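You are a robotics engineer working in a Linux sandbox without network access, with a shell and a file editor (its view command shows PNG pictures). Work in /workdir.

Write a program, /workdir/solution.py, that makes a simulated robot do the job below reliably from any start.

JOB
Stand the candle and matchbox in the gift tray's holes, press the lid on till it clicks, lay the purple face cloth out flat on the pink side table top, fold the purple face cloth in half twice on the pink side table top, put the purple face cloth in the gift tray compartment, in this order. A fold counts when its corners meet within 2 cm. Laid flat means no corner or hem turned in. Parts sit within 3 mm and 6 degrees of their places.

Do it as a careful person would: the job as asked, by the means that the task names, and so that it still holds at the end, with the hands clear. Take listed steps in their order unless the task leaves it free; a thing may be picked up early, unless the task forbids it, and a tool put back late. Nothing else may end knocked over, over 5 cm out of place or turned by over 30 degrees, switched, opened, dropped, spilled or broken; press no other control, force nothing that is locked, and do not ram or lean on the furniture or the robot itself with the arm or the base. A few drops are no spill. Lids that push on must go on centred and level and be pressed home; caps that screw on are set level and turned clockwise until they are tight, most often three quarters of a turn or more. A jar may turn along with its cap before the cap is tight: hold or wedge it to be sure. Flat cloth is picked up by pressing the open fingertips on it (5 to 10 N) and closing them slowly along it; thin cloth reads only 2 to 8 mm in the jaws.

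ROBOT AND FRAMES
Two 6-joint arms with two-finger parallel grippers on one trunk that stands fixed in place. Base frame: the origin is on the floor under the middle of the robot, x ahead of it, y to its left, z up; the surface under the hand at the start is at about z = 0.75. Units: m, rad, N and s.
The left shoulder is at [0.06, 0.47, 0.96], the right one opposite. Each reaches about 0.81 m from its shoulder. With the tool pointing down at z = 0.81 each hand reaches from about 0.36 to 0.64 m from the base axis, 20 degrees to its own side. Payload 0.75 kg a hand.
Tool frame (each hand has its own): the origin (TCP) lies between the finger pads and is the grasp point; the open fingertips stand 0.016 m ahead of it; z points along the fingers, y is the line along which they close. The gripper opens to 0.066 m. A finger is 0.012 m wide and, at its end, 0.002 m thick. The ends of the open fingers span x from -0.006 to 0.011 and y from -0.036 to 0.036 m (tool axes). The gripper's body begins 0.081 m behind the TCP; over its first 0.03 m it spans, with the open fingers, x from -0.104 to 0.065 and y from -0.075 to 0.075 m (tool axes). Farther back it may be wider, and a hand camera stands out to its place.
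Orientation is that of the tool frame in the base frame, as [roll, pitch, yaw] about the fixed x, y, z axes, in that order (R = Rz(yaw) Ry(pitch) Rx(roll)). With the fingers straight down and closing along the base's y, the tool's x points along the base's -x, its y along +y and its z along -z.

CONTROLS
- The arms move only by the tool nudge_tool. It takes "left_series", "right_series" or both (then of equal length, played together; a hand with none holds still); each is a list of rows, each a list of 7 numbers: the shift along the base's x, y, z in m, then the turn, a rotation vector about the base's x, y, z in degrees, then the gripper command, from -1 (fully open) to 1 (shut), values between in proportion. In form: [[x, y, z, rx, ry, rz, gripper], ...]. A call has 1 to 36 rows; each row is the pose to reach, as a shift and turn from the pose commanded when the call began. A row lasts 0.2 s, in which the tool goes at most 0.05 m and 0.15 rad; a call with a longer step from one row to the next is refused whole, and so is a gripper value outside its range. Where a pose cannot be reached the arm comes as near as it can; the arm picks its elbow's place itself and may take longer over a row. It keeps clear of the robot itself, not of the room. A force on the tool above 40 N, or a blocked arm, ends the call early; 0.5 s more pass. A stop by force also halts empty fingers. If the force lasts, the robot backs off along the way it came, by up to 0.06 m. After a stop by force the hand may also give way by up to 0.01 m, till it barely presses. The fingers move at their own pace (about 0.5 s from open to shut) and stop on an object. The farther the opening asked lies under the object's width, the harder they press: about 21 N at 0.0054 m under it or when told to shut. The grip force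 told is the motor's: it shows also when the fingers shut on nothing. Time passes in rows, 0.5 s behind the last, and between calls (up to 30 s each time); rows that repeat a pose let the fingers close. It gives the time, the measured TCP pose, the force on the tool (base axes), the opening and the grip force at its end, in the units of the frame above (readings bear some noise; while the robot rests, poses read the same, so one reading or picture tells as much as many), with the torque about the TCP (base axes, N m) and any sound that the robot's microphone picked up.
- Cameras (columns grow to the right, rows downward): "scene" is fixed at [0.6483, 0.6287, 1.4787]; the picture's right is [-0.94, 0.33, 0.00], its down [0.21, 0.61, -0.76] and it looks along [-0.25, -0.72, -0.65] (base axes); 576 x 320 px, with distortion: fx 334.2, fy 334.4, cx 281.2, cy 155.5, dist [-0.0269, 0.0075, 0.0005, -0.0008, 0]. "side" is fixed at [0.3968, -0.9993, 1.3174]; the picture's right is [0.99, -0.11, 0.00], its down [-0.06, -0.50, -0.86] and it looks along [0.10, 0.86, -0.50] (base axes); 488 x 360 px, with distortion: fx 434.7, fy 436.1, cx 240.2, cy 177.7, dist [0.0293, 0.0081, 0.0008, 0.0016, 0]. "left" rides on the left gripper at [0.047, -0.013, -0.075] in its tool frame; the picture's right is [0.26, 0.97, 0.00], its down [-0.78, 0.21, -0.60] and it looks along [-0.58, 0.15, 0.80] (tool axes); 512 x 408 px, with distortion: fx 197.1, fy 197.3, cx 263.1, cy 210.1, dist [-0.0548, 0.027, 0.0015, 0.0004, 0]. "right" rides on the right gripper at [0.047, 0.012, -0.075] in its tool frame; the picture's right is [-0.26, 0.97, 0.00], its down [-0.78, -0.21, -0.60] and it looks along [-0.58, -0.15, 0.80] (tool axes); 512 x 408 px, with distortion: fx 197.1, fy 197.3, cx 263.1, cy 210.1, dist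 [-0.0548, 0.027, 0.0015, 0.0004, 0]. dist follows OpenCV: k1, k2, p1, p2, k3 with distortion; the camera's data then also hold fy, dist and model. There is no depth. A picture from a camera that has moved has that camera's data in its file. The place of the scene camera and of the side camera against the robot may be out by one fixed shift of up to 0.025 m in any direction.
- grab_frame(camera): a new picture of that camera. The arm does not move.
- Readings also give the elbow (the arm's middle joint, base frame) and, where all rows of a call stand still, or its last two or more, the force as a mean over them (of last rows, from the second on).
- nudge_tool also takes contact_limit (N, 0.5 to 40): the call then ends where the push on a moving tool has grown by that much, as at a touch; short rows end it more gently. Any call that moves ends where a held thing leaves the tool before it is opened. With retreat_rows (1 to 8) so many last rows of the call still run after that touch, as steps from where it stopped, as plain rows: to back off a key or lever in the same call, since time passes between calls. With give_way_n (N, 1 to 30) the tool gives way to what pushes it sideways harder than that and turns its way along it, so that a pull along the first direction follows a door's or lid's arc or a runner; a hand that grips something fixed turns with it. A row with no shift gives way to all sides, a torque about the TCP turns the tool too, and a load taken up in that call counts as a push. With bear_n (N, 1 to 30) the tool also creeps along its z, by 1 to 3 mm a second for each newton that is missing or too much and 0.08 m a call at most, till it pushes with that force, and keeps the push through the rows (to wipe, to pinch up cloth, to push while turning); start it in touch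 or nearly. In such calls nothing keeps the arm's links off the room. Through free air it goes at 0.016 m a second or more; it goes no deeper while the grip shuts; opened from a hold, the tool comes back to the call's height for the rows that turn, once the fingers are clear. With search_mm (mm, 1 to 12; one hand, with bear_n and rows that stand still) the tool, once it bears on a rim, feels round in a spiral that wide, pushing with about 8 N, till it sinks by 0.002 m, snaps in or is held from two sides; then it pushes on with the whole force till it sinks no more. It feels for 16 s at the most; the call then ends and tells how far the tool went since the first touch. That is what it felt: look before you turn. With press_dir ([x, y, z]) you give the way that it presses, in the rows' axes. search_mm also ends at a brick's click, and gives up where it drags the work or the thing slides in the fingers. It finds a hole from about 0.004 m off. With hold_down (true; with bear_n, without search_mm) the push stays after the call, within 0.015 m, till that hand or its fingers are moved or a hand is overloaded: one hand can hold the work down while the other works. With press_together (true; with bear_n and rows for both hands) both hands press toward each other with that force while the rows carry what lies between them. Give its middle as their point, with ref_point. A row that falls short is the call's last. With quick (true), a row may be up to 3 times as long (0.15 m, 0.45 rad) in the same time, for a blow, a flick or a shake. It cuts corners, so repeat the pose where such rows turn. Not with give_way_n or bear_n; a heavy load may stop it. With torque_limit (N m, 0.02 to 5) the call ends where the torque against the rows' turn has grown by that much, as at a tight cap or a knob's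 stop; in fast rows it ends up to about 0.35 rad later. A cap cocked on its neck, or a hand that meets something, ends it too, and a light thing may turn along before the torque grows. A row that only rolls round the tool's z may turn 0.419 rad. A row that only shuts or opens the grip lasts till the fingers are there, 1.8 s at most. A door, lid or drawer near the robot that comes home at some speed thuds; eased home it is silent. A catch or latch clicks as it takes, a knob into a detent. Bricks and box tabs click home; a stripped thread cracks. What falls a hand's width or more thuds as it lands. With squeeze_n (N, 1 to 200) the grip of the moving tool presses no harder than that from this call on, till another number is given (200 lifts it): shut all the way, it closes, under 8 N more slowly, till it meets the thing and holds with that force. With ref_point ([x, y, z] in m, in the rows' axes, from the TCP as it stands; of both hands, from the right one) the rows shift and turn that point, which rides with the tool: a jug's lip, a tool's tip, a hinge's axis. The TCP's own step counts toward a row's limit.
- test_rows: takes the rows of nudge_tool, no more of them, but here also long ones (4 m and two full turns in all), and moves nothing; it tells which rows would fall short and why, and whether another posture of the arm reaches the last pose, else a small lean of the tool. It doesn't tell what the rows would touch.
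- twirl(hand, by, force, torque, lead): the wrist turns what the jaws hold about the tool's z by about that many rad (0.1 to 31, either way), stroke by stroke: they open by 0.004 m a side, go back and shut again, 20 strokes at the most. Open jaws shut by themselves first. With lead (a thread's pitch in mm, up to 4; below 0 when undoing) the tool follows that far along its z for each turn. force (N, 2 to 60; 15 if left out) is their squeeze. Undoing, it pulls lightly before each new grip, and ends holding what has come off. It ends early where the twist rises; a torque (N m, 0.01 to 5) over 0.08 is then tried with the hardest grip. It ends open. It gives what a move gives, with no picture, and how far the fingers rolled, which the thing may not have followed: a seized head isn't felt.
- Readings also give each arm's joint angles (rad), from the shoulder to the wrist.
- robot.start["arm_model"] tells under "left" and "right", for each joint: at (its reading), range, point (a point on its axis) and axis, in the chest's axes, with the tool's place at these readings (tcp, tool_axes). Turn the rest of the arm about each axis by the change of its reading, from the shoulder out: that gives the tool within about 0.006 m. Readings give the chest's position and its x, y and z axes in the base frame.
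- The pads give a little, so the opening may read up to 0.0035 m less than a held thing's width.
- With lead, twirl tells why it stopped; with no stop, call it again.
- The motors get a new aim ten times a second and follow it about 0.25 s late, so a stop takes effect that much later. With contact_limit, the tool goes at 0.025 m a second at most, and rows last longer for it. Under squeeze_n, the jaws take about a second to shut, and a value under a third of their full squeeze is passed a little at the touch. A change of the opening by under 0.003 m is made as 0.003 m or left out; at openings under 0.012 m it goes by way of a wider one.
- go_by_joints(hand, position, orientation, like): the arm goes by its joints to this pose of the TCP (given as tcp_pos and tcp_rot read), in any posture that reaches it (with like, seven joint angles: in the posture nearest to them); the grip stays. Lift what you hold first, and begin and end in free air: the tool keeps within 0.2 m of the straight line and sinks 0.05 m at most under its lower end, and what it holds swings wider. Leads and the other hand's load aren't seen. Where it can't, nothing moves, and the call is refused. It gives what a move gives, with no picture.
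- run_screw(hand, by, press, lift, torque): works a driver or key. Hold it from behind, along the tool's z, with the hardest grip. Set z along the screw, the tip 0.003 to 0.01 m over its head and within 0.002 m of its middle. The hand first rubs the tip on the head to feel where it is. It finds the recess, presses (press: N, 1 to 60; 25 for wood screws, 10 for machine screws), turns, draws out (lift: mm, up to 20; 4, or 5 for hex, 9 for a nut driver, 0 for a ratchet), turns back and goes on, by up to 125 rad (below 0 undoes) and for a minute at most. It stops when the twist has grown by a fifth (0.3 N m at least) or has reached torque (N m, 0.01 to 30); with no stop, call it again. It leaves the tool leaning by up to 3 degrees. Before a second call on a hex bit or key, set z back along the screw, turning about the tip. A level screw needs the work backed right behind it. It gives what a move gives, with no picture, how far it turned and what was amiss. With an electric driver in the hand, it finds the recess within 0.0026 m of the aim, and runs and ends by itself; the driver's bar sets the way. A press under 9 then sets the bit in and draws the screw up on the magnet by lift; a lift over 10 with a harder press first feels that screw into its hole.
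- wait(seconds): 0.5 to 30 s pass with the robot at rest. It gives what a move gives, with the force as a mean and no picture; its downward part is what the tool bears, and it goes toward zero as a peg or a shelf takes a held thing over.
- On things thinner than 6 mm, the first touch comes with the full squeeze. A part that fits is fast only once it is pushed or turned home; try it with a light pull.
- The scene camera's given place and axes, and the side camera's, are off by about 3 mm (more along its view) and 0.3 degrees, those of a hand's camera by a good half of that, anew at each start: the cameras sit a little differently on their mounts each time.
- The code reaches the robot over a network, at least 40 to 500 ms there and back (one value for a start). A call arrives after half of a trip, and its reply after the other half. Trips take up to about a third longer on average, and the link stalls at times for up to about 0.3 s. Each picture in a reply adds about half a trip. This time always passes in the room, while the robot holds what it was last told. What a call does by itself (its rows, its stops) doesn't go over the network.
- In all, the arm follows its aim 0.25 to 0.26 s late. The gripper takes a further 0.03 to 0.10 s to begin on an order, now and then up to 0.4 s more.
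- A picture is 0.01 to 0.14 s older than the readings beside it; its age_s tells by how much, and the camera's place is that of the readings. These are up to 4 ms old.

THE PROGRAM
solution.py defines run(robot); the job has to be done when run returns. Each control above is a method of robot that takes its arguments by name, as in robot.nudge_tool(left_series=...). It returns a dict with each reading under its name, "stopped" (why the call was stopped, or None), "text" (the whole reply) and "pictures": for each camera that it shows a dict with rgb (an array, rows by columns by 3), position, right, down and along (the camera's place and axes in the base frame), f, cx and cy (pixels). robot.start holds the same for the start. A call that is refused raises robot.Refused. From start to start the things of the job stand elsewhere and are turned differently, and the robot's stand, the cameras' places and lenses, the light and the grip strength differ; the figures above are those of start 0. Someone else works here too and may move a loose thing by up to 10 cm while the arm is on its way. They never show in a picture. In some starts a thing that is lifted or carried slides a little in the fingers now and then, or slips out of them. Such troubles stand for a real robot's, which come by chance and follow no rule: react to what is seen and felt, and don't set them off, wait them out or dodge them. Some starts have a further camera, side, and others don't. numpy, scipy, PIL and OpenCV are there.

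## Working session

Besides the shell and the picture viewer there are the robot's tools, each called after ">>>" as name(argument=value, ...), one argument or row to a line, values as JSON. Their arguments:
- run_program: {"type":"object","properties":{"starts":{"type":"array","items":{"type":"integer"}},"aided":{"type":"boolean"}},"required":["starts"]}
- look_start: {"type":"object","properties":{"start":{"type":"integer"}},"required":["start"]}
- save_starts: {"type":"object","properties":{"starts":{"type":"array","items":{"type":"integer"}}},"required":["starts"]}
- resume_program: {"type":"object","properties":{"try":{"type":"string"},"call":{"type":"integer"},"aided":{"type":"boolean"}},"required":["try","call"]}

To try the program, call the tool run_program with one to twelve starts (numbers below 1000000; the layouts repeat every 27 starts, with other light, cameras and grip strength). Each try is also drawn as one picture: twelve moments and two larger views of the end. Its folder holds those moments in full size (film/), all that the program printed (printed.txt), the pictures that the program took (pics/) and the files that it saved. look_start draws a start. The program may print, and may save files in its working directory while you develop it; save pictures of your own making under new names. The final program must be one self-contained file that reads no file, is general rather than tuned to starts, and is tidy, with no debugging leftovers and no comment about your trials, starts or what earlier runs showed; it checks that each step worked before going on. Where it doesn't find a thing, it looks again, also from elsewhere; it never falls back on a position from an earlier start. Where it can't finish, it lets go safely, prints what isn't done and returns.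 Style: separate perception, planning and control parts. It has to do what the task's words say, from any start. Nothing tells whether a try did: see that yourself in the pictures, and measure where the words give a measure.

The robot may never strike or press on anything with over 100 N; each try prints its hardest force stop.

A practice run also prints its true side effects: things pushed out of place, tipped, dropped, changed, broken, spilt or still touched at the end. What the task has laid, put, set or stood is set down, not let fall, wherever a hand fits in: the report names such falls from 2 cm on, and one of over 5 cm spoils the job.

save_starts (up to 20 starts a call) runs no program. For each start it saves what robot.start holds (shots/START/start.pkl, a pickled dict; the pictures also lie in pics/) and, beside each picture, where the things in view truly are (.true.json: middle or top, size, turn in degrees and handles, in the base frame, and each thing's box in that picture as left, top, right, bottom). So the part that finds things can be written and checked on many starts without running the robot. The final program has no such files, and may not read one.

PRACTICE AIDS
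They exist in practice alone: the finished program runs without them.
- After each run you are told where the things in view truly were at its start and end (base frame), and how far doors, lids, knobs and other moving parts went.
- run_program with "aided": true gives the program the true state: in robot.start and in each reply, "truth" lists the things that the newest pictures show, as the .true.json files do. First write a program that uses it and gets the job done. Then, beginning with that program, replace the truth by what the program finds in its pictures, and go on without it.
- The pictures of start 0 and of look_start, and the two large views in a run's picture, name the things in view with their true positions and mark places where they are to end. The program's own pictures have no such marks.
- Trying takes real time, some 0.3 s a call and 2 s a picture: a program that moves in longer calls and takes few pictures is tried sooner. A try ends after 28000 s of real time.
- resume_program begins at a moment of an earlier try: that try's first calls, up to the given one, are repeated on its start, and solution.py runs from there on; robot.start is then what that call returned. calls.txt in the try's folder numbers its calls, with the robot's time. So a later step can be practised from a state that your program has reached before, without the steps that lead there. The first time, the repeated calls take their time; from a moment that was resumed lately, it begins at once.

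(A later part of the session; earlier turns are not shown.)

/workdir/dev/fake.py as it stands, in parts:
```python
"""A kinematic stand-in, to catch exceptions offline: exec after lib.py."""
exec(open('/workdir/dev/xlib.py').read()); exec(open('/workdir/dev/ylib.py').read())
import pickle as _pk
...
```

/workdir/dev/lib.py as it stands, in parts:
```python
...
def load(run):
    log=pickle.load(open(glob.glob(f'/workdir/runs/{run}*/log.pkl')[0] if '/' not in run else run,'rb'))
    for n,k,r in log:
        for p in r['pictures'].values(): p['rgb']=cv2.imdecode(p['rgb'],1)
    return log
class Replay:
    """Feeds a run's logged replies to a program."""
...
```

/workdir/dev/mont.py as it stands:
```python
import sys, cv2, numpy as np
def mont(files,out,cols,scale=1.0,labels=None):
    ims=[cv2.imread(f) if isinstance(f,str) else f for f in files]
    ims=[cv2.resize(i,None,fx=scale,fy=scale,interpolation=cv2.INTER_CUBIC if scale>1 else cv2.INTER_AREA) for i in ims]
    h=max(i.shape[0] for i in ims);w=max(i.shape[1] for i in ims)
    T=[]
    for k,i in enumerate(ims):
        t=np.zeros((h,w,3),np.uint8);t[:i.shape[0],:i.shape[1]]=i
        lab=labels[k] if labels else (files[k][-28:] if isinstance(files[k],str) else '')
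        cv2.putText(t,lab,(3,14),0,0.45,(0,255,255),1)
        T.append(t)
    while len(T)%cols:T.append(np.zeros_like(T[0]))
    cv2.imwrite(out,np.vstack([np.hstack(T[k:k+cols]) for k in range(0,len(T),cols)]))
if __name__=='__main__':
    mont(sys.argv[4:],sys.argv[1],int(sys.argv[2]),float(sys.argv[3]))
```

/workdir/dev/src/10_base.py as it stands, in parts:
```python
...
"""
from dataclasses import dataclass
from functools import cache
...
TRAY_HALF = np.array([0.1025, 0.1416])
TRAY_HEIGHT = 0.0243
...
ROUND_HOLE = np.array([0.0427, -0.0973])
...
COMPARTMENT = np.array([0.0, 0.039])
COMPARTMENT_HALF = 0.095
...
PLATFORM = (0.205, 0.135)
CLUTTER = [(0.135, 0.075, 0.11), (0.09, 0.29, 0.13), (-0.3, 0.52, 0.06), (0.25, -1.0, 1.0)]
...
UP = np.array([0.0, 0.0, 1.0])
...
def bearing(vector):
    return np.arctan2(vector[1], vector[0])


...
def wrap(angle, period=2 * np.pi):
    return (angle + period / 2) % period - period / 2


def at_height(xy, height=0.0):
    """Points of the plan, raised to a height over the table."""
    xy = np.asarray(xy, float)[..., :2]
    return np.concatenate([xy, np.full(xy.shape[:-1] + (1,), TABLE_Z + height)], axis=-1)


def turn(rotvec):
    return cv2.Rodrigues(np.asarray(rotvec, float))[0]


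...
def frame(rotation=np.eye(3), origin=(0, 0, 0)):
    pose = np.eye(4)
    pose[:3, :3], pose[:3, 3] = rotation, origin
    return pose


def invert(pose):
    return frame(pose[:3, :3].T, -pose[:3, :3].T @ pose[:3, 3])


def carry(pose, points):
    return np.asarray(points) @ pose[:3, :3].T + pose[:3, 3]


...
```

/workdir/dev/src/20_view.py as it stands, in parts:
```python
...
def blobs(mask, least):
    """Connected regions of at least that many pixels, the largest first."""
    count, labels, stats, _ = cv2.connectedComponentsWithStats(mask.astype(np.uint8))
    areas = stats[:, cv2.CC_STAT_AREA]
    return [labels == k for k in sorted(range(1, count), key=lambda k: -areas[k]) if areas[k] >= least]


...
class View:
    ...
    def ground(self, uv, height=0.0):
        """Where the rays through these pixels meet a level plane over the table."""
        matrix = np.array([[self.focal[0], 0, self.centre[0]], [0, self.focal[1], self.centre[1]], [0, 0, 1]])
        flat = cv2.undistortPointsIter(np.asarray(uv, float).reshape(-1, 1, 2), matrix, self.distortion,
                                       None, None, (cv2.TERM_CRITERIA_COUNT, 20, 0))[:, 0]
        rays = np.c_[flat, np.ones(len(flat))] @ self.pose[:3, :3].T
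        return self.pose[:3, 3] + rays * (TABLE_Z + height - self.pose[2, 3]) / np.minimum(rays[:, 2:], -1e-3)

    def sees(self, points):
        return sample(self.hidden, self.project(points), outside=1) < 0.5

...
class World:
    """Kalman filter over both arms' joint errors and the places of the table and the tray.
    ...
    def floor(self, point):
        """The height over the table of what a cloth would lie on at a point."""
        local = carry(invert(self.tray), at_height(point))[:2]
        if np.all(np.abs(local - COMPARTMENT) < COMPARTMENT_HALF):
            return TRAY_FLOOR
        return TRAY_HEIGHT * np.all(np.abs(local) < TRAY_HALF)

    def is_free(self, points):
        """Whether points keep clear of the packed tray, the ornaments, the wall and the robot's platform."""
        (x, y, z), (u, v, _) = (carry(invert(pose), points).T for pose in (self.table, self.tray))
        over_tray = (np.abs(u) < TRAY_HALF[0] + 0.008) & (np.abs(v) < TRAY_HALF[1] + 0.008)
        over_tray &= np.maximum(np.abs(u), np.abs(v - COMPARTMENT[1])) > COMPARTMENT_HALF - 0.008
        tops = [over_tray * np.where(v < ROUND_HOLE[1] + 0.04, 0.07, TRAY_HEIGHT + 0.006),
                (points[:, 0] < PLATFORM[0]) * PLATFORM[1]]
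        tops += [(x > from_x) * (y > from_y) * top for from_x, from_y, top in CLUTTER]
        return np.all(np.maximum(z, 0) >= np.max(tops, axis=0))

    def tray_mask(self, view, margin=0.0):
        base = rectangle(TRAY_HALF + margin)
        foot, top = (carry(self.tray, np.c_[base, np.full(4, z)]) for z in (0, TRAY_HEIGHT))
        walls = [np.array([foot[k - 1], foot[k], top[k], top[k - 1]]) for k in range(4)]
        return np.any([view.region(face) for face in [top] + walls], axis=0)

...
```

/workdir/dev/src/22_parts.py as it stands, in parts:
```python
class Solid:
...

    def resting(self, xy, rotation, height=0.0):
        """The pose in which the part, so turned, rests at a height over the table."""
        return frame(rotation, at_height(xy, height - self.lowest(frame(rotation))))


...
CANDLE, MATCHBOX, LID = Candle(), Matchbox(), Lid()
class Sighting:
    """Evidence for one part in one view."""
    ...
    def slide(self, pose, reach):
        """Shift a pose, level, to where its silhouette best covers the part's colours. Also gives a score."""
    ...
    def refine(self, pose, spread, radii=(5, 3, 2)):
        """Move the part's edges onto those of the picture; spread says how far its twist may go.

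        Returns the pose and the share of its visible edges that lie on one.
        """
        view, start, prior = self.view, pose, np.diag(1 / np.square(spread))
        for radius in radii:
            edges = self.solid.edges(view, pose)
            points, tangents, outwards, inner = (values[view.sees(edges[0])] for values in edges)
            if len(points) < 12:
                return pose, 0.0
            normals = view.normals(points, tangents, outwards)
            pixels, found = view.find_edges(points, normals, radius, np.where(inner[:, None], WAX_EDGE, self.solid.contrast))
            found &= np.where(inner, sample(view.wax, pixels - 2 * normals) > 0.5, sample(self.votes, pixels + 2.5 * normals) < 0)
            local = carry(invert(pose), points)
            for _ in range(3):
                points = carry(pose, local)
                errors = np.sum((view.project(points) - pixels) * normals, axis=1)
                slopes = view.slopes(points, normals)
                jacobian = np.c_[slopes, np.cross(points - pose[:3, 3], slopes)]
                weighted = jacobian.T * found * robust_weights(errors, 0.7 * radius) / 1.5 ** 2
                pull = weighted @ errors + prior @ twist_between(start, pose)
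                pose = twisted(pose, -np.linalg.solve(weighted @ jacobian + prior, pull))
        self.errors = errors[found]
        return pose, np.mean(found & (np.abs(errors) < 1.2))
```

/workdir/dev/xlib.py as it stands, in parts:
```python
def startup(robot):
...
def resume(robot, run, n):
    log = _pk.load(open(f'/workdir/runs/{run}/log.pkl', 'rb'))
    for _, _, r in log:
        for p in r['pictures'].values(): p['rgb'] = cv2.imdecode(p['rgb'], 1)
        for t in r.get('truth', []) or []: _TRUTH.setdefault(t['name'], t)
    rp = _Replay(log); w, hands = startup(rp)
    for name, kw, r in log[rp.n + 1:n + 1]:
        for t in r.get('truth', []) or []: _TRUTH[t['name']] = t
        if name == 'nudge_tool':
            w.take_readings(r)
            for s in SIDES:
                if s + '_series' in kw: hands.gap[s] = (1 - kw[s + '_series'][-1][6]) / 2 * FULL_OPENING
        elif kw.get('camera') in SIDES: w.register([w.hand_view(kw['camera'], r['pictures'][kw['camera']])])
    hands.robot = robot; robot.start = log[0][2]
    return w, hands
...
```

View /workdir/start0/pics/000_scene.png

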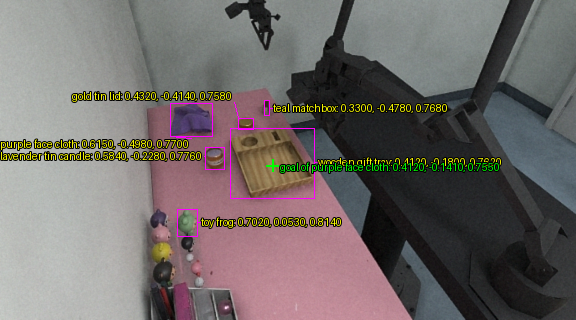

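View /workdir/dev/layouts.png

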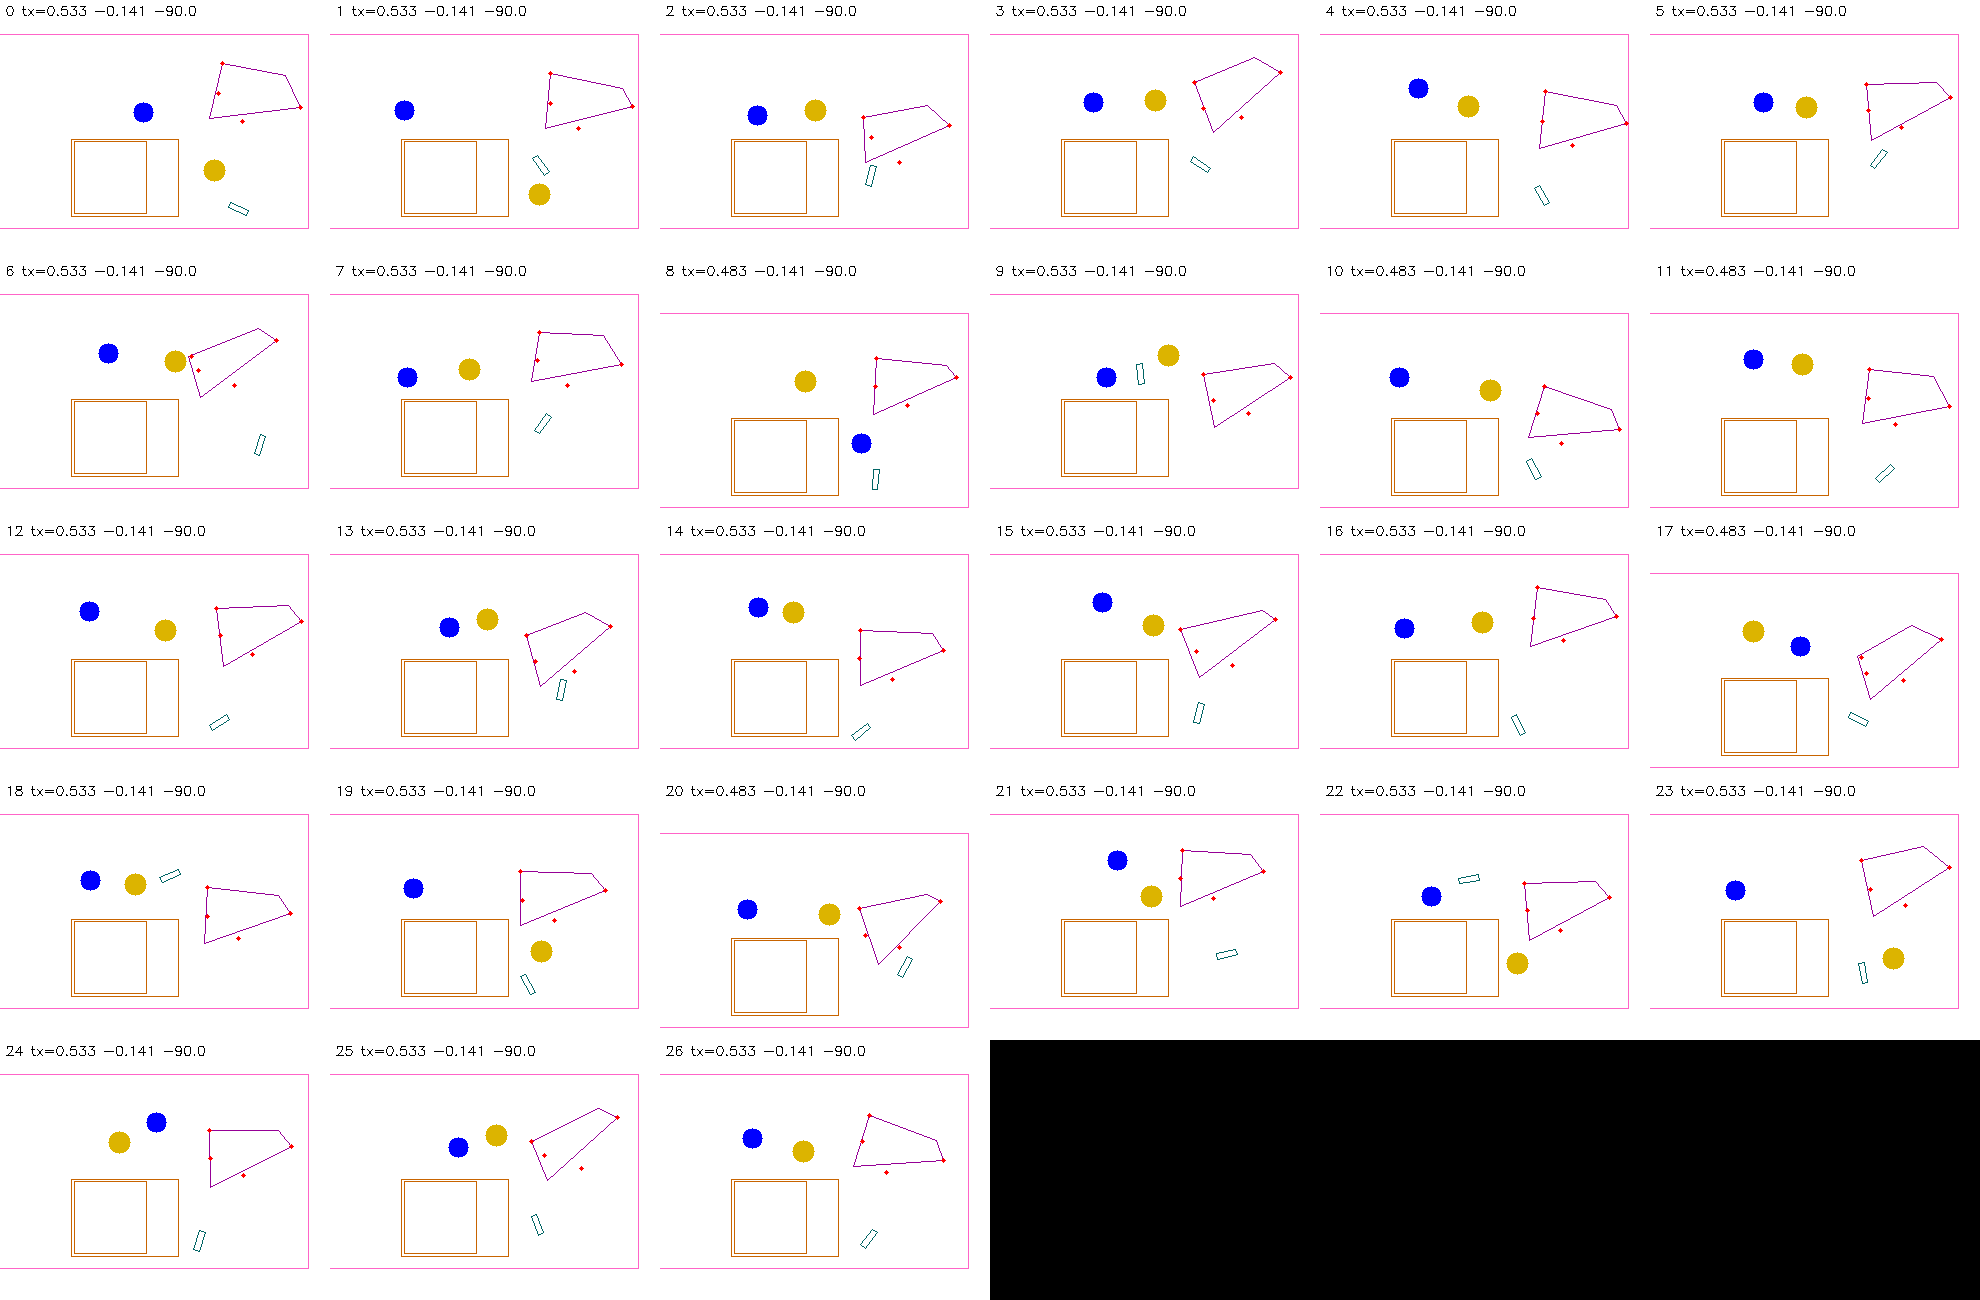

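```bash
cd /workdir; cat > dev/t27.py <<'EOF'
exec(open('/workdir/dev/lib.py').read())
ims=[]
for run in ('017_start9','017_start8','017_start21'):
    log=load(run)
    pics=[(i,r['pictures']['right']) for i,(n,k,r) in enumerate(log[:12]) if 'right' in r['pictures']]
    print([i for i,_ in pics])
    ims+=[np.ascontiguousarray(p['rgb'][...,::-1]) for _,p in pics[:3]]
mont(ims,'dev/m.png',3,1.0)
print(json.dumps([t for t in log[0][2]['truth'] if any(w in t['name'] for w in ('candle','match','lid','tray'))]))
EOF
python3 dev/t27.py; ls dev/t2*; sed -n 1,40p dev/t12.py
```

```text
[0, 3, 5, 7, 9]
[0, 3, 5, 7, 9]
[0, 3, 5, 7, 9]
[{"name": "lavender tin candle", "centre": [0.667, -0.186, 0.776], "size": [0.056, 0.056, 0.052], "yaw": 136.0, "tilt": 0, "foot_top_z": [0.75, 0.802]}, {"name": "teal matchbox", "centre": [0.421, -0.473, 0.768], "size": [0.053, 0.015, 0.037], "yaw": -77.0, "tilt": 0, "foot_top_z": [0.75, 0.787]}, {"name": "gold tin lid", "centre": [0.574, -0.276, 0.758], "size": [0.058, 0.058, 0.016], "yaw": 77.0, "tilt": 0, "foot_top_z": [0.75, 0.766]}, {"name": "gift tray compartment", "top": [0.412, -0.141, 0.755], "size": [0.19, 0.19], "yaw": -90.0}, {"name": "wooden gift tray", "centre": [0.412, -0.18, 0.762], "size": [0.282, 0.204, 0.024], "yaw": -90.0, "tilt": 0, "foot_top_z": [0.75, 0.774]}]
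dev/t2.py
dev/t20.py
dev/t21.py
dev/t22.py
dev/t23.py
dev/t24.py
dev/t25.py
dev/t26.py
dev/t27.py
import sys,glob,json,pickle,time
for f in sorted(glob.glob('dev/src/[12]*.py')): exec(open(f).read())
np.set_printoptions(precision=2,suppress=True,linewidth=160)
R={}
for i in range(0,40):
    s=pickle.load(open(f'shots/{i}/start.pkl','rb'))
    T={t['name']:t for t in json.load(open(glob.glob(f'shots/{i}/pics/*scene.true.json')[0]))['things']}
    tb=[t for n,t in T.items() if 'table' in n][0]['top']
    for c,p in s['pictures'].items():
        v=View(p)
        red, green, blue = cv2.split(cv2.GaussianBlur(v.rgb.astype(np.float32), (0, 0), 0.7) + 6)
        col=np.array([np.log(red / green), np.log(blue / green), np.log((red + green + blue) / 3)])
        m=v.region(at_height(rectangle([0.2,0.55])+tb[:2]))&(col[2]>4.3)
        if m.sum()<500: continue
        H,ea,eb=np.histogram2d(col[0][m],col[1][m],bins=60,range=[[-0.3,0.9],[-0.6,0.6]])
        H=cv2.GaussianBlur(H,(0,0),1.2); k=np.unravel_index(H.argmax(),H.shape)
        R.setdefault(c,[]).append([i,ea[k[0]]+.01,eb[k[1]]+.01,np.exp(np.median(col[2][m])),m.mean()])
for c in R:
    a=np.array(R[c]); print(c,len(a),'min',a.min(0),'max',a.max(0),'sd',a.std(0),'mean',a.mean(0)); 
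    d=np.hypot(a[:,1]-.3,a[:,2]-.05); print(a[np.argsort(-d)[:5]])
```

View /workdir/dev/m.png

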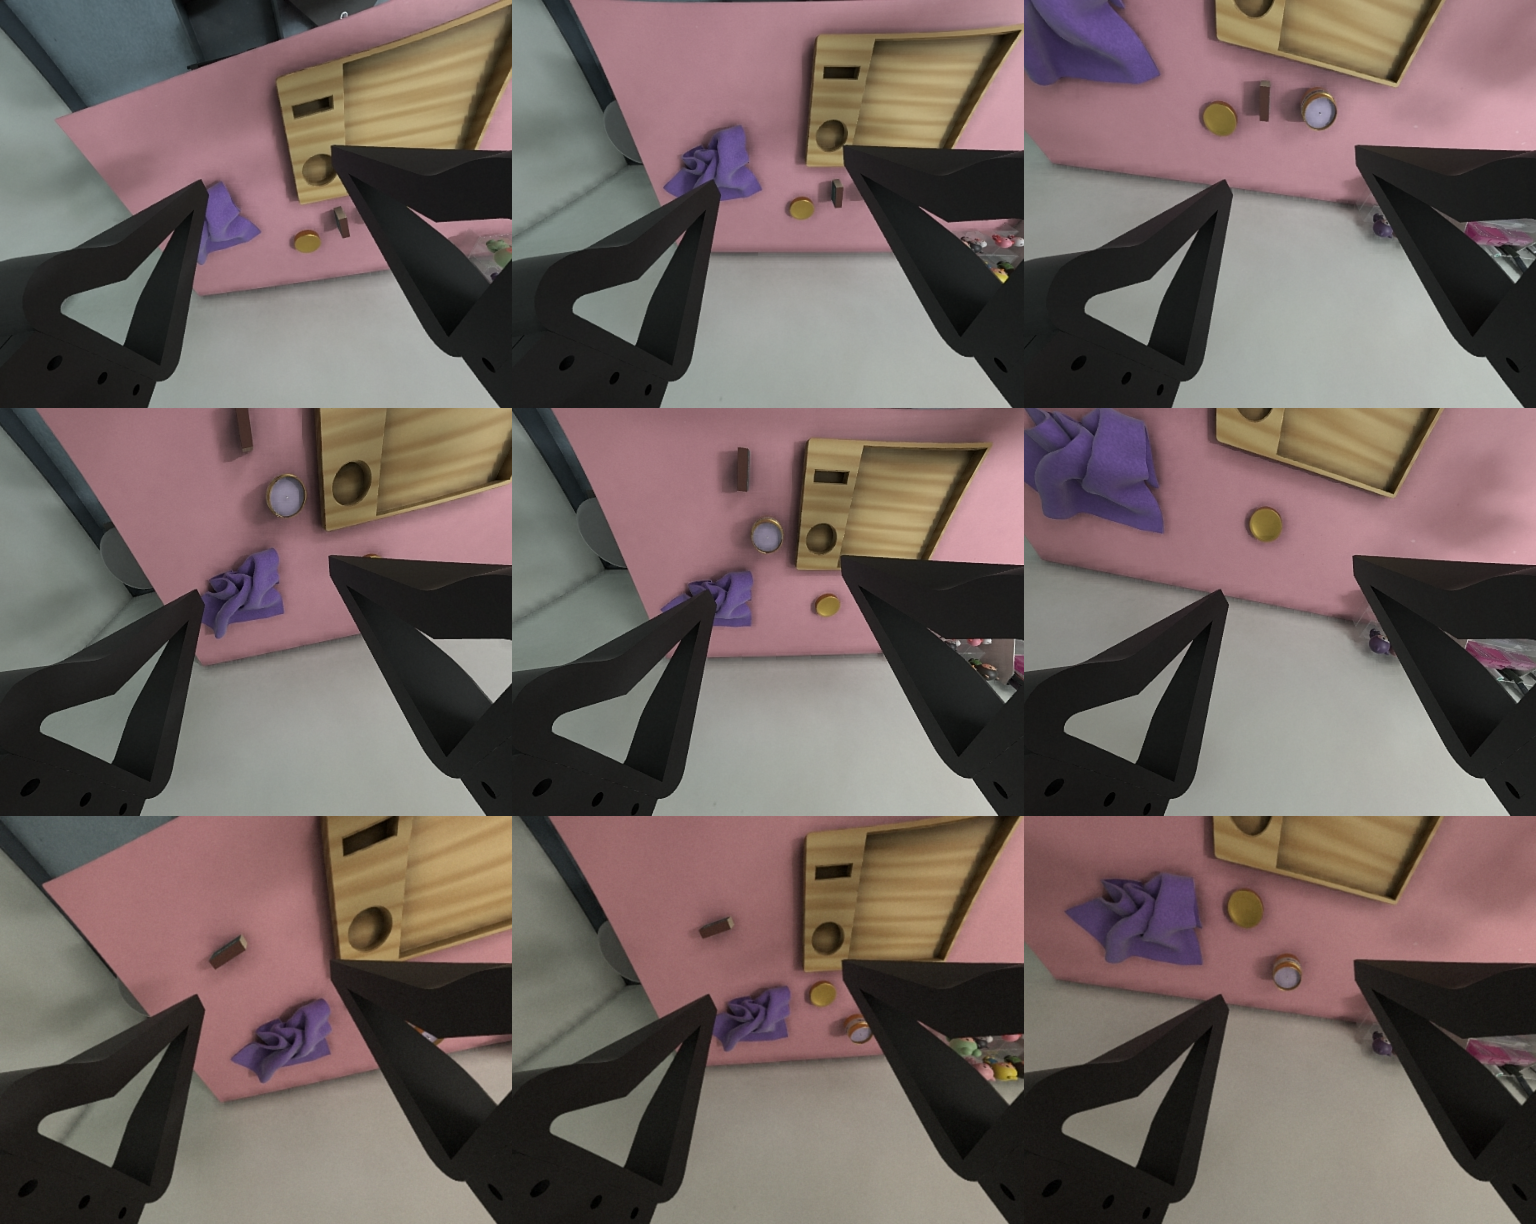

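```bash
cd /workdir; for r in 006_start3 006_start4; do echo == $r; sed -n '/===== candle/,$p' runs/$r/trace.txt | grep -vE 'grab_frame' | sed -E "s/'size.*'tilt'/tilt/; s/'foot_top_z.*//; s/  +/ /g" | cut -c1-230 | awk 'NR<=1000' | grep -E 'bear|down|search|=====|gripped|lifted|over|heard' ; done; cat dev/t20.py | head -50
```

```text
== 006_start3
== 006_start4
exec(open('dev/lib.py').read())
from scipy.optimize import minimize
D=pickle.load(open('dev/parts.pkl','rb'))
S={'candle':CANDLE,'lid':LID,'matchbox':MATCHBOX}
items={k:[] for k in S}
for i,(run_,n,name,pic,cam,hid,pose,p) in enumerate(D):
    if i%6>3 or (name=='lid' and run_=='005_start8' and i%6>0): continue
    v=View(pic); v.pose=cam; v.hidden=hid.copy(); so=S[name]
    if i%6>=2: v.hidden&=~shrunk(so.silhouette(v,p),4)|v.dark
    sg=Sighting(v,so,np.zeros_like(hid))
    q=pose if i%6==3 else so.resting(p[:2,3],turn(UP*bearing(p[:,0])))
    q,sc=sg.slide(q,0.015); q,sc=sg.slide(q,0.005)
    items[name].append((sg,q,sc,i%6))
def fitall(name,free,show=False):
    c=0;T=[]
    for sg,q,sc,k in items[name]:
        p,sh=sg.refine(q,[0.005,0.005,0.003,free,free,0.1 if name=='matchbox' else 1e-4],(6,4,3,2,2))
        c+=np.mean(np.minimum(sg.errors**2,1))
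        if show:
            print(name,k,f'score {sc:.2f} share {sh:.2f} rms {np.sqrt(np.mean(np.minimum(sg.errors**2,1))):.2f} d',twist_between(q,p)[:3]*1e3,'tilt',np.degrees(p[:2,2]), 'in cam',np.degrees(np.dot(p[:3,2]-UP,sg.view.pose[:3,1])).round(2))
            im=bgr(sg.view,1.6); draw(im,sg.view.project(sg.solid.edges(sg.view,p)[0]),(0,255,0),1.6,dots=True); T.append(crop(im,1.6*sg.view.project(p[:3,3]),150))
    return T if show else c/len(items[name])
def setc(x):
    x=np.array(x)/1e3
    CANDLE.corners=np.r_[circle(x[5], -0.026), circle(0.028, x[0]), circle(x[1], 0.026)]; CANDLE.bore=x[2]; CANDLE.wax_top=x[3]
    return fitall('candle',0.005)
if 'opt' in sys.argv:
    x0=np.array([11,26.5,25.5,18,0,28.]); r=minimize(setc,x0,method='Nelder-Mead',options=dict(initial_simplex=np.r_[[x0],x0+np.diag([2,.5,.5,1,1,-.5])],maxfev=150)); print(r.x,r.fun); setc(r.x)
    def setl(x):
        x=np.array(x)/1e3
        LID.corners=np.r_[circle(x[0], -0.008), circle(x[1], x[2])]; return fitall('lid',0.005)
    x0=np.array([28.5,28.3,7.5]); r=minimize(setl,x0,method='Nelder-Mead',options=dict(initial_simplex=np.r_[[x0],x0+np.diag([.5,.5,.5])],maxfev=80)); print(r.x,r.fun); setl(r.x)
T=sum((fitall(n,0.1,True) for n in S),[]); mont(T,'dev/m.png',6,1)
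```

```bash
cd /workdir; ls runs/005_start1 runs/006_start3; for r in 005_start1 005_start22; do echo == $r; cat runs/$r/trace.txt | grep -vE 'grab_frame' | sed -E "s/'size.*'tilt'/tilt/; s/'foot_top_z.*//; s/  +/ /g" | cut -c1-260 | grep -E 'bear|down|search|=====|gripped|lifted|over|heard' ; done
```

```text
runs/005_start1:
calls.txt
film
film.png
log.pkl
pics
printed.txt
solution.py
trace.txt

runs/006_start3:
calls.txt
film
film.png
id.pkl
log.pkl
pics
printed.txt
solution.py
trace.txt
== 005_start1
===== candle
gripped [ 1.321 0.0739 1.2573 4.2698 1.2111 -0. ] 0.8160919540229885
lifted [ 0.3208 -0.3028 -0.0997 28.7664 25.4068 -0.0069] 0.8068181818181818
over 0.012 [-0.2931 -0.6029 -0.3464 29.9137 24.4796 -0.0022] 0.8333333333333334 miss [ 3.2309 1.932 3.6583 2.6693 -9.4687 7.7464] 0.7435897435897436
over 0.004 [-0.6021 -0.6491 -0.3243 35.6313 27.812 0.0113] 0.8111111111111111 miss [-0.1415 2.363 -0.6389 2.8933 9.2176 -0.1312] 0.7105263157894737
 #27 t35.1 r n10 [0. 0. 0.] g1.00 -> [0.4539, -0.2758, 0.8116] F[2.5, -0.1, 3.4] w0.0548 32.7 {'bear_n': 6, 'press_dir': [0, 0, -1]} right joints allow a turn about the tool's z of: [2.967, -3.142]
down [ -5.4953 -3.815 -17.0018 -13.0699 25.2137 3.587 ] {'name': 'lavender tin candle', 'centre': [0.457, -0.273, 0.8], tilt: 1, 
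 #28 t37.9 r n10 [0. 0. 0.] g1.00 -> [0.4539, -0.2757, 0.8116] F[0.2, -1.1, 6.8] w0.0548 32.7 {'bear_n': 6, 'press_dir': [0, 0, -1]} right joints allow a turn about the tool's z of: [2.967, -3.142]
down [ -5.5192 -3.9294 -17.0164 -13.0627 25.2791 5.5547] {'name': 'lavender tin candle', 'centre': [0.457, -0.273, 0.8], tilt: 1, 
 #30 t48.1 r n10 [0. 0. 0.] g1.00 -> [0.4529, -0.2864, 0.793] F[1.8, 0.5, 0.2] w0.0548 33.0 {'bear_n': 10, 'press_dir': [0, 0, -1], 'search_mm': 4} STOP stopped in row 10 (right hand): it sank and bears again, or is held from two sides; the commanded pose is n
search [-4.0633 7.1399 0.943 -4.7689 28.706 1.8815] {'name': 'lavender tin candle', 'centre': [0.456, -0.284, 0.781], tilt: 1, 
===== matchbox
gripped [-0.5753 -1.2671 0.4452 -5.8794 -1.7447 12.9782] 0.9814814814814815
lifted [ 0.294 0.1284 -0.1905 -8.0567 -5.3118 -5.0658] 0.9811320754716981
over 0.012 [ 0.3714 0.297 0.5812 2.0458 -3.8801 -7.2606] 0.9482758620689655 miss [ 2.2736 -0.051 1.5178 -6.1142 4.7868 -4.97 ] 0.5714285714285714
over 0.004 [ 0.2456 0.2334 0.5426 -0.1314 2.5824 -6.9371] 0.9482758620689655 miss [-0.9601 0.1723 -0.4859 -7.2552 3.5108 -2.0152] 0.5263157894736842
 #59 t82.7 r n10 [0. 0. 0.] g1.00 -> [0.3607, -0.2796, 0.8106] F[2.3, 0.2, 6.9] w0.0139 32.9 {'bear_n': 6, 'press_dir': [0, 0, -1]} right joints allow a turn about the tool's z of: [0.698, -5.236]
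down [ -3.3253 -1.4354 -19.5094 -9.9637 13.764 -2.631 ] {'name': 'teal matchbox', 'centre': [0.361, -0.275, 0.792], tilt: 1, 
 #60 t85.4 r n10 [0. 0. 0.] g1.00 -> [0.3608, -0.2794, 0.8106] F[1.0, 0.1, 7.8] w0.0139 32.7 {'bear_n': 6, 'press_dir': [0, 0, -1]} right joints allow a turn about the tool's z of: [0.698, -5.236]
down [ -3.418 -1.6248 -19.5095 -9.8372 15.7514 -4.5685] {'name': 'teal matchbox', 'centre': [0.361, -0.275, 0.792], tilt: 1, 
 #62 t101.5 r n10 [0. 0. 0.] g1.00 -> [0.3542, -0.2818, 0.7915] F[0.1, 0.5, 4.7] w0.0139 33.0 {'bear_n': 10, 'press_dir': [0, 0, -1], 'search_mm': 4} STOP stopped in row 10 (right hand): it sank and bears again, or is held from two sides; the commanded pose is
search [ 3.3092 0.7729 -0.7056 -10.9661 19.688 3.3146] {'name': 'teal matchbox', 'centre': [0.354, -0.278, 0.774], tilt: 1, 
===== lid
gripped [-1.2528 -1.3721 -0.9209 2.7867 1.5588 -0. ] 0.8428571428571429
lifted [ 0.2657 0.198 -0.7354 9.4726 -12.9978 -0.0033] 0.8714285714285714
over 0.012 [ 0.1578 0.4821 0.0023 -31.0566 24.185 0.0026] 0.8028169014084507 miss [-0.1096 -2.3203 1.127 -3.0336 -0.2856 1.2216] 0.6363636363636364
over 0.004 [ 0.3069 0.5954 -0.3471 -22.129 11.8394 -0.0033] 0.8115942028985508 miss [ 3.3596 1.0698 3.2419 5.5033 -12.3093 -7.3952] 0.7209302325581395
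 #92 t137.1 r n10 [0. 0. 0.] g1.00 -> [0.4585, -0.2794, 0.8128] F[-1.7, -1.2, 8.4] w0.0561 33.1 {'bear_n': 6, 'press_dir': [0, 0, -1]} right joints allow a turn about the tool's z of: [2.967, -3.142]
down [-2.0197 1.0511 6.0731 -5.6536 12.8145 11.7839] {'name': 'gold tin lid', 'centre': [0.454, -0.28, 0.803], tilt: 0, 
 #93 t139.9 r n10 [0. 0. 0.] g1.00 -> [0.4585, -0.2793, 0.8127] F[-0.2, -0.1, 6.9] w0.0561 32.8 {'bear_n': 6, 'press_dir': [0, 0, -1]} right joints allow a turn about the tool's z of: [2.967, -3.142]
down [-2.0194 0.9533 6.1657 -5.6571 12.8236 11.8127] {'name': 'gold tin lid', 'centre': [0.454, -0.28, 0.803], tilt: 0, 
 #95 t143.1 r n10 [0. 0. 0.] g1.00 -> [0.4632, -0.2772, 0.811] F[-7.1, -3.8, 26.2] w0.0561 32.8 {'bear_n': 25, 'press_dir': [0, 0, -1]} right joints allow a turn about the tool's z of: [2.967, -3.142] heard: snap
down [ -5.9028 -0.5698 8.1543 -12.9546 36.2281 7.6689] {'name': 'gold tin lid', 'centre': [0.459, -0.278, 0.801], tilt: 0, 
== 005_start22
===== candle
gripped [-0.0303 -0.4388 -0.0168 -0.3534 -0.0608 0. ] 0.25
lifted [ 0.6127 -2.7103 -1.1165 130.8937 31.4098 -0.2 ] 0.22115384615384615
over 0.012 [ 1.2813 -1.2803 -1.9084 43.7458 80.5426 -0.0336] 0.2736842105263158 miss [ 2.9853 2.5629 3.3187 9.6469 -23.7032 6.9824] 0.21428571428571427
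over 0.004 [ 1.8483 -1.2165 -1.5422 30.6401 110.8199 -0.0609] 0.30927835051546393 miss [ 0.4444 0.5899 1.95 2.532 -0.1487 -2.528 ] 0.25
 #33 t37.4 r n10 [0. 0. 0.] g1.00 -> [0.4528, -0.2586, 0.8083] F[3.1, 2.3, 7.7] w0.0549 19.8 {'bear_n': 6, 'press_dir': [0, 0, -1]} right joints allow a turn about the tool's z of: [3.142, -2.967]
down [ 0.2009 -1.0457 -20.3272 -3.7581 7.7931 -6.6657] {'name': 'lavender tin candle', 'centre': [0.447, -0.263, 0.8], tilt: 0, 
 #34 t40.1 r n10 [0. 0. 0.] g1.00 -> [0.4528, -0.2586, 0.8083] F[3.6, 2.3, 6.7] w0.0549 19.5 {'bear_n': 6, 'press_dir': [0, 0, -1]} right joints allow a turn about the tool's z of: [3.142, -2.967]
down [ 0.1737 -0.9806 -20.3514 -4.5439 9.6455 -6.5428] {'name': 'lavender tin candle', 'centre': [0.447, -0.263, 0.8], tilt: 0, 
 #36 t57.5 r n10 [0. 0. 0.] g1.00 -> [0.4511, -0.2552, 0.8068] F[-7.2, 0.4, 9.3] w0.0547 20.1 {'bear_n': 10, 'press_dir': [0, 0, -1], 'search_mm': 4} right joints allow a turn about the tool's z of: [3.142, -2.967] the right tool went since the first touch: [-
search [ 1.5396 -3.2293 -19.0639 5.8062 -2.715 -40.6895] {'name': 'lavender tin candle', 'centre': [0.445, -0.26, 0.8], tilt: 0, 
===== matchbox
gripped [-0.8708 0.5924 0.0016 0.0653 0.0061 -3.4438] 0.25
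lifted [ -3.862 0.3002 -0.7726 -17.3334 -23.7591 0.596 ] 0.7105263157894737
over 0.012 [ 3.8492 -0.9444 0.1004 54.4667 114.9549 -31.342 ] 0.631578947368421 miss [ 2.8327 3.4572 -0.316 0.3526 -0.0193 -2.131 ] 0.5675675675675675
over 0.004 [ 4.4837 -0.3775 0.2166 5.317 31.2741 11.0649] 0.9347826086956522 miss [ 0.2339 0.1687 0.3176 -0.3885 2.191 -0.1773] 0.6129032258064516
 #68 t96.9 r n10 [0. 0. 0.] g1.00 -> [0.3613, -0.2551, 0.8084] F[0.5, 1.0, 6.9] w0.014 20.5 {'bear_n': 6, 'press_dir': [0, 0, -1]} right joints allow a turn about the tool's z of: [0.873, -5.061]
down [ 0.8031 -0.5306 -20.6753 -2.407 0.4632 1.3583] {'name': 'teal matchbox', 'centre': [0.361, -0.254, 0.793], tilt: 2, 
 #69 t99.7 r n10 [0. 0. 0.] g1.00 -> [0.3614, -0.2551, 0.8084] F[1.1, 0.0, 7.8] w0.014 20.1 {'bear_n': 6, 'press_dir': [0, 0, -1]} right joints allow a turn about the tool's z of: [0.873, -5.061]
down [ 0.761 -0.5214 -20.6685 -2.2715 2.1892 1.3614] {'name': 'teal matchbox', 'centre': [0.361, -0.254, 0.793], tilt: 2, 
 #71 t117.0 r n10 [0. 0. 0.] g1.00 -> [0.3625, -0.2573, 0.8074] F[4.3, 2.8, 10.6] w0.014 19.9 {'bear_n': 10, 'press_dir': [0, 0, -1], 'search_mm': 4} right joints allow a turn about the tool's z of: [0.873, -5.061] the right tool went since the first touch: [0
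search [ -0.6429 1.3731 -19.5331 -16.9563 23.6506 3.7564] {'name': 'teal matchbox', 'centre': [0.362, -0.256, 0.793], tilt: 1, 
===== lid
gripped [-0.0723 -1.3856 0.5143 2.7372 -1.1604 0. ] 0.8769230769230769
lifted [ 0.0891 0.0608 0.3293 12.7179 20.798 -0.0121] 0.8805970149253731
over 0.012 [-0.0402 0.4818 1.9882 24.4347 31.1634 -0.0071] 0.859375 miss [ -5.7007 -1.918 -2.4818 -13.9564 11.1689 7.8712] 0.5652173913043478
over 0.004 [ 0.5459 0.8605 5.6351 108.2643 112.2685 -0.1953] 0.7903225806451613 miss [ -3.7677 -2.4187 -4.9314 -14.4088 17.0954 2.7515] 0.5652173913043478
 #98 t149.0 r n10 [0. 0. 0.] g1.00 -> [0.4595, -0.2617, 0.8334] F[-0.5, -0.5, 7.4] w0.0565 19.8 {'bear_n': 6, 'press_dir': [0, 0, -1]} right joints allow a turn about the tool's z of: [2.967, -2.967] stops so far: 1, the hardest at 41 N
down [ -5.4766 -2.9612 -17.3882 -15.3286 28.617 2.919 ] {'name': 'gold tin lid', 'centre': [0.46, -0.262, 0.832], tilt: 11, 
 #99 t151.8 r n10 [0. 0. 0.] g1.00 -> [0.4595, -0.2617, 0.8334] F[-1.1, -0.8, 8.0] w0.0565 20.2 {'bear_n': 6, 'press_dir': [0, 0, -1]} right joints allow a turn about the tool's z of: [2.967, -2.967] stops so far: 1, the hardest at 41 N
down [ -5.4713 -2.9343 -17.3874 -15.6999 29.5109 2.9672] {'name': 'gold tin lid', 'centre': [0.46, -0.262, 0.832], tilt: 11, 
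 #101 t154.9 r n10 [0. 0. 0.] g1.00 -> [0.4648, -0.2589, 0.8333] F[-5.1, -3.2, 27.4] w0.0565 20.3 {'bear_n': 25, 'press_dir': [0, 0, -1]} right joints allow a turn about the tool's z of: [2.967, -2.967] stops so far: 1, the hardest at 41 N
down [-11.2997 -6.0868 -16.827 -30.8743 55.0481 3.3177] {'name': 'gold tin lid', 'centre': [0.465, -0.259, 0.832], tilt: 10, 
```

```bash
cd /workdir; python3 - <<'EOF'
import re
p='dev/src/22_parts.py'; s=open(p).read()
s=s.replace("        self.errors = errors[found]\n","")
s=s.replace('''    def resting(self, xy, rotation, height=0.0):''','''    def standing(self):
        """The rotations in which it may stand, in steps."""
        return [turn(UP * yaw) for yaw in ([0] if self.is_round else np.radians(np.arange(0, 180, 12)))]

    def sunk(self, depth):
        """What shows of the part when its foot is that deep in a hole."""
        rest = copy(self)
        rest.corners = np.maximum(self.corners, [-1, -1, depth - self.size[2] / 2])
        return rest

    def resting(self, xy, rotation, height=0.0):''')
s+='''
    def track(self, pose, reach, rise=1e-4, tilt=1e-4):
        """The part's pose if it is seen within reach of where it was, else None. It may also rise and tilt."""
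        pose, score = self.slide(pose, reach)
        spin = 1e-4 if self.solid.is_round else 0.15
        pose, share = self.refine(pose, [0.005, 0.005, rise, tilt, tilt, spin], (6, 4, 3, 2))
        self.last = score, share
        return pose if score > 0.4 and share > 0.45 else None

    def search(self, world):
        """The pose of the part if it stands anywhere in the picture, else None."""
        view, solid, best = self.view, self.solid, (0.55, None)
        for blob in blobs(self.marks & view.table & ~view.hidden, 12)[:8]:
            spot = view.ground(np.argwhere(blob).mean(axis=0)[::-1], 0.75 * solid.size[2])[0]
            if not world.is_cluttered(at_height(spot[None]))[0]:
                for rotation in solid.standing():
                    pose, score = self.slide(solid.resting(spot, rotation, world.floor(spot)), 0.025)
                    best = max(best, (score, pose), key=lambda option: option[0])
        self.best = best[0]
        return None if best[1] is None else self.track(best[1], 0.003)
'''
open(p,'w').write(s)
p='dev/src/10_base.py'; s=open(p).read()
s=s.replace("from dataclasses import","from copy import copy\nfrom dataclasses import")
open(p,'w').write(s)
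p='dev/src/20_view.py'; s=open(p).read()
a=s.index("    def is_free(self, points):"); b=s.index("    def tray_mask")
s=s[:a]+'''    def is_cluttered(self, points):
        """Which points lie among the ornaments, in the wall or in the robot's platform."""
        x, y, z = carry(invert(self.table), points).T
        tops = [(points[:, 0] < PLATFORM[0]) * PLATFORM[1]]
        tops += [(x > from_x) * (y > from_y) * top for from_x, from_y, top in CLUTTER]
        return np.maximum(z, 0) < np.max(tops, axis=0)

    def is_free(self, points):
        """Whether points keep clear of the packed tray and of all that is not part of the job."""
        u, v, z = carry(invert(self.tray), points).T
        over_tray = (np.abs(u) < TRAY_HALF[0] + 0.008) & (np.abs(v) < TRAY_HALF[1] + 0.008)
        over_tray &= np.maximum(np.abs(u), np.abs(v - COMPARTMENT[1])) > COMPARTMENT_HALF - 0.008
        in_tray = over_tray & (z < np.where(v < ROUND_HOLE[1] + 0.04, 0.07, TRAY_HEIGHT + 0.006))
        return not np.any(in_tray | self.is_cluttered(points))

'''+s[b:]
open(p,'w').write(s)
EOF
cat > dev/t28.py <<'EOF'
exec(open('/workdir/dev/lib.py').read()); exec(open('/workdir/dev/xlib.py').read())
note=lambda *a:None
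truth=lambda w:None
from multiprocessing import Pool
def job(d):
    run=d.split('/')[-1]
    try: log=load(run+'/' and f'/workdir/runs/{run}/log.pkl')
    except Exception as e: return []
    rp=Replay(log); views=[]
    hv=World.hand_view
    def spy(self,side,p):
        v=hv(self,side,p); views.append(v); return v
    World.hand_view=spy
    try: w,hands=startup(rp)
    except Exception as e: return [run+' ERR '+repr(e)]
    finally: World.hand_view=hv
    out=[]
    for k,v in enumerate([v for v in views if v.side=='right'][1:]):
        for so in (CANDLE,MATCHBOX,LID):
            t=[t for n,t in rp.truth.items() if so.name in n][0]; c=np.array(t['centre'])
            tp=frame(turn(UP*np.radians(t['yaw'])),c); vis=v.sees(carry(tp,so.corners)).mean()
            t0=time.time(); sg=Sighting(v,so,w.tray_mask(v,0.002)); sg.last=(0,0); p=sg.search(w)
            e=None if p is None else (p[:3,3]-c)*1e3
            ye=0 if p is None or so.is_round else np.degrees(wrap(bearing(p[:,0])-np.radians(t['yaw']),np.pi))
            out.append((run,k,so.name,vis,sg.best,*sg.last,e,ye,time.time()-t0))
    return out
if __name__=='__main__':
    R=sum(Pool(8).map(job,sorted(glob.glob('/workdir/runs/017*')+glob.glob('/workdir/runs/021*')+glob.glob('/workdir/runs/015*'))),[])
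    for r in R:
        if isinstance(r,str): print(r); continue
        bad=(r[7] is None and r[3]>0.9) or (r[7] is not None and (np.abs(r[7]).max()>6 or abs(r[8])>6))
        if bad: print(r[0],r[1],r[2],'vis %.2f best %.2f score %.2f share %.2f'%r[3:7],r[7],round(r[8]))
    R=[r for r in R if not isinstance(r,str)]
    for so in (CANDLE,MATCHBOX,LID):
        G=[r for r in R if r[2]==so.name and r[7] is not None and np.abs(r[7]).max()<10]
        print(so.name,len(G),'score',np.percentile([r[5] for r in G],[0,10,50]),'share',np.percentile([r[6] for r in G],[0,10,50]),'err',np.mean([r[7] for r in G],0),np.std([r[7] for r in G],0),'t',np.mean([r[9] for r in G]))
EOF
nproc; python3 dev/t28.py
```

```text
2
015_start0 0 matchbox vis 1.00 best 0.69 score 0.70 share 0.84 [-5.17  6.05  0.5 ] 0
015_start0 1 candle vis 1.00 best 0.91 score 0.90 share 0.82 [-6.62  1.54  0.01] 0
015_start2 1 candle vis 1.00 best 0.83 score 0.83 share 0.79 [-8.15 -0.    0.01] 0
015_start2 1 lid vis 1.00 best 0.92 score 0.92 share 0.98 [-8.09 -2.54 -0.  ] 0
015_start3 0 matchbox vis 1.00 best 0.82 score 0.81 share 1.00 [-6.63  0.38  0.5 ] 0
015_start3 1 lid vis 1.00 best 0.92 score 0.93 share 1.00 [-7.33 -6.69 -0.  ] 0
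017_start0 0 matchbox vis 1.00 best 0.69 score 0.71 share 0.87 [-4.97  6.06  0.5 ] 0
017_start0 1 candle vis 1.00 best 0.91 score 0.91 share 0.81 [-6.29  1.52  0.01] 0
017_start13 0 matchbox vis 1.00 best 0.73 score 0.74 share 0.77 [3.47 9.62 0.5 ] 2
017_start13 0 lid vis 1.00 best 0.84 score 0.85 share 0.90 [-0.33 12.72 -0.  ] 0
017_start13 1 candle vis 1.00 best 0.80 score 0.81 share 0.89 [-2.24  9.22  0.01] 0
017_start13 1 lid vis 1.00 best 0.92 score 0.93 share 0.93 [-2.08  8.29 -0.  ] 0
017_start15 0 lid vis 1.00 best 0.86 score 0.87 share 0.98 [ 0.63  8.16 -0.  ] 0
017_start15 1 candle vis 1.00 best 0.80 score 0.80 share 0.87 [-0.57  9.09  0.  ] 0
017_start17 1 candle vis 1.00 best 0.90 score 0.89 share 0.67 [-8.09 -1.05  0.01] 0
017_start21 0 candle vis 0.78 best 0.61 score 0.60 share 0.73 [ 3.3   9.95 -0.  ] 0
017_start21 0 matchbox vis 1.00 best 0.75 score 0.77 share 0.93 [3.92 6.91 0.5 ] 0
017_start21 0 lid vis 1.00 best 0.89 score 0.91 share 0.98 [ 3.46  6.83 -0.  ] 0
017_start21 1 candle vis 1.00 best 0.90 score 0.89 share 0.89 [1.83 6.2  0.  ] 0
017_start22 0 matchbox vis 1.00 best 0.72 score 0.71 share 0.93 [ 2.25 -7.7   0.5 ] 4
017_start22 1 candle vis 1.00 best 0.84 score 0.84 share 0.88 [ 2.35 -8.69  0.01] 0
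017_start22 1 matchbox vis 1.00 best 0.80 score 0.80 share 1.00 [  0.29 -11.44   0.5 ] -1
017_start24 0 candle vis 1.00 best 0.80 score 0.79 share 0.80 [-1.82 11.03 -0.  ] 0
017_start24 0 matchbox vis 1.00 best 0.63 score 0.64 share 0.36 None 0
017_start24 1 candle vis 1.00 best 0.88 score 0.88 share 0.88 [-2.09  7.83  0.  ] 0
017_start24 1 lid vis 1.00 best 0.91 score 0.92 share 1.00 [-4.41  8.06 -0.  ] 0
017_start25 1 lid vis 1.00 best 0.92 score 0.93 share 1.00 [-4.52 -6.64 -0.  ] 0
017_start8 0 matchbox vis 1.00 best 0.78 score 0.81 share 0.82 [6.39 3.91 0.5 ] 0
017_start8 0 lid vis 1.00 best 0.89 score 0.89 share 1.00 [ 5.39  6.05 -0.  ] 0
021_start40 0 matchbox vis 1.00 best 0.76 score 0.77 share 0.67 [ 2.5  10.98  0.5 ] 1
021_start40 0 lid vis 1.00 best 0.85 score 0.86 share 0.81 [ 0.49 11.41 -0.  ] 0
021_start40 1 candle vis 1.00 best 0.82 score 0.81 share 0.75 [-1.62  9.18  0.01] 0
021_start40 1 lid vis 1.00 best 0.92 score 0.94 share 0.94 [-0.99  7.74 -0.  ] 0
021_start44 1 candle vis 1.00 best 0.86 score 0.86 share 0.68 [-10.31  -1.88   0.01] 0
021_start44 1 lid vis 1.00 best 0.90 score 0.93 share 1.00 [-8.26  0.07 -0.  ] 0
021_start48 0 matchbox vis 1.00 best 0.78 score 0.79 share 0.89 [1.52 6.48 0.5 ] 0
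021_start48 0 lid vis 1.00 best 0.83 score 0.84 share 0.96 [ 0.09  7.79 -0.  ] 0
021_start51 0 candle vis 1.00 best 0.77 score 0.77 share 0.90 [-0.01  8.4  -0.  ] 0
021_start51 0 matchbox vis 1.00 best 0.70 score 0.71 share 0.62 [0.55 6.52 0.5 ] -1
021_start51 1 lid vis 1.00 best 0.92 score 0.93 share 1.00 [-2.26  6.34 -0.  ] 0
candle 27 score [0.6  0.76 0.84] share [0.67 0.72 0.85] err [-1.94  3.07  0.  ] [3.46 4.56 0.  ] t 0.08885586703265155
matchbox 23 score [0.56 0.66 0.74] share [0.6  0.72 0.84] err [-1.17  2.87  0.5 ] [3.83 3.52 0.  ] t 0.22979049060655676
lid 36 score [0.78 0.86 0.93] share [0.8  0.94 1.  ] err [-2.21  2.05 -0.  ] [3.27 4.2  0.  ] t 0.08348331848780315
```

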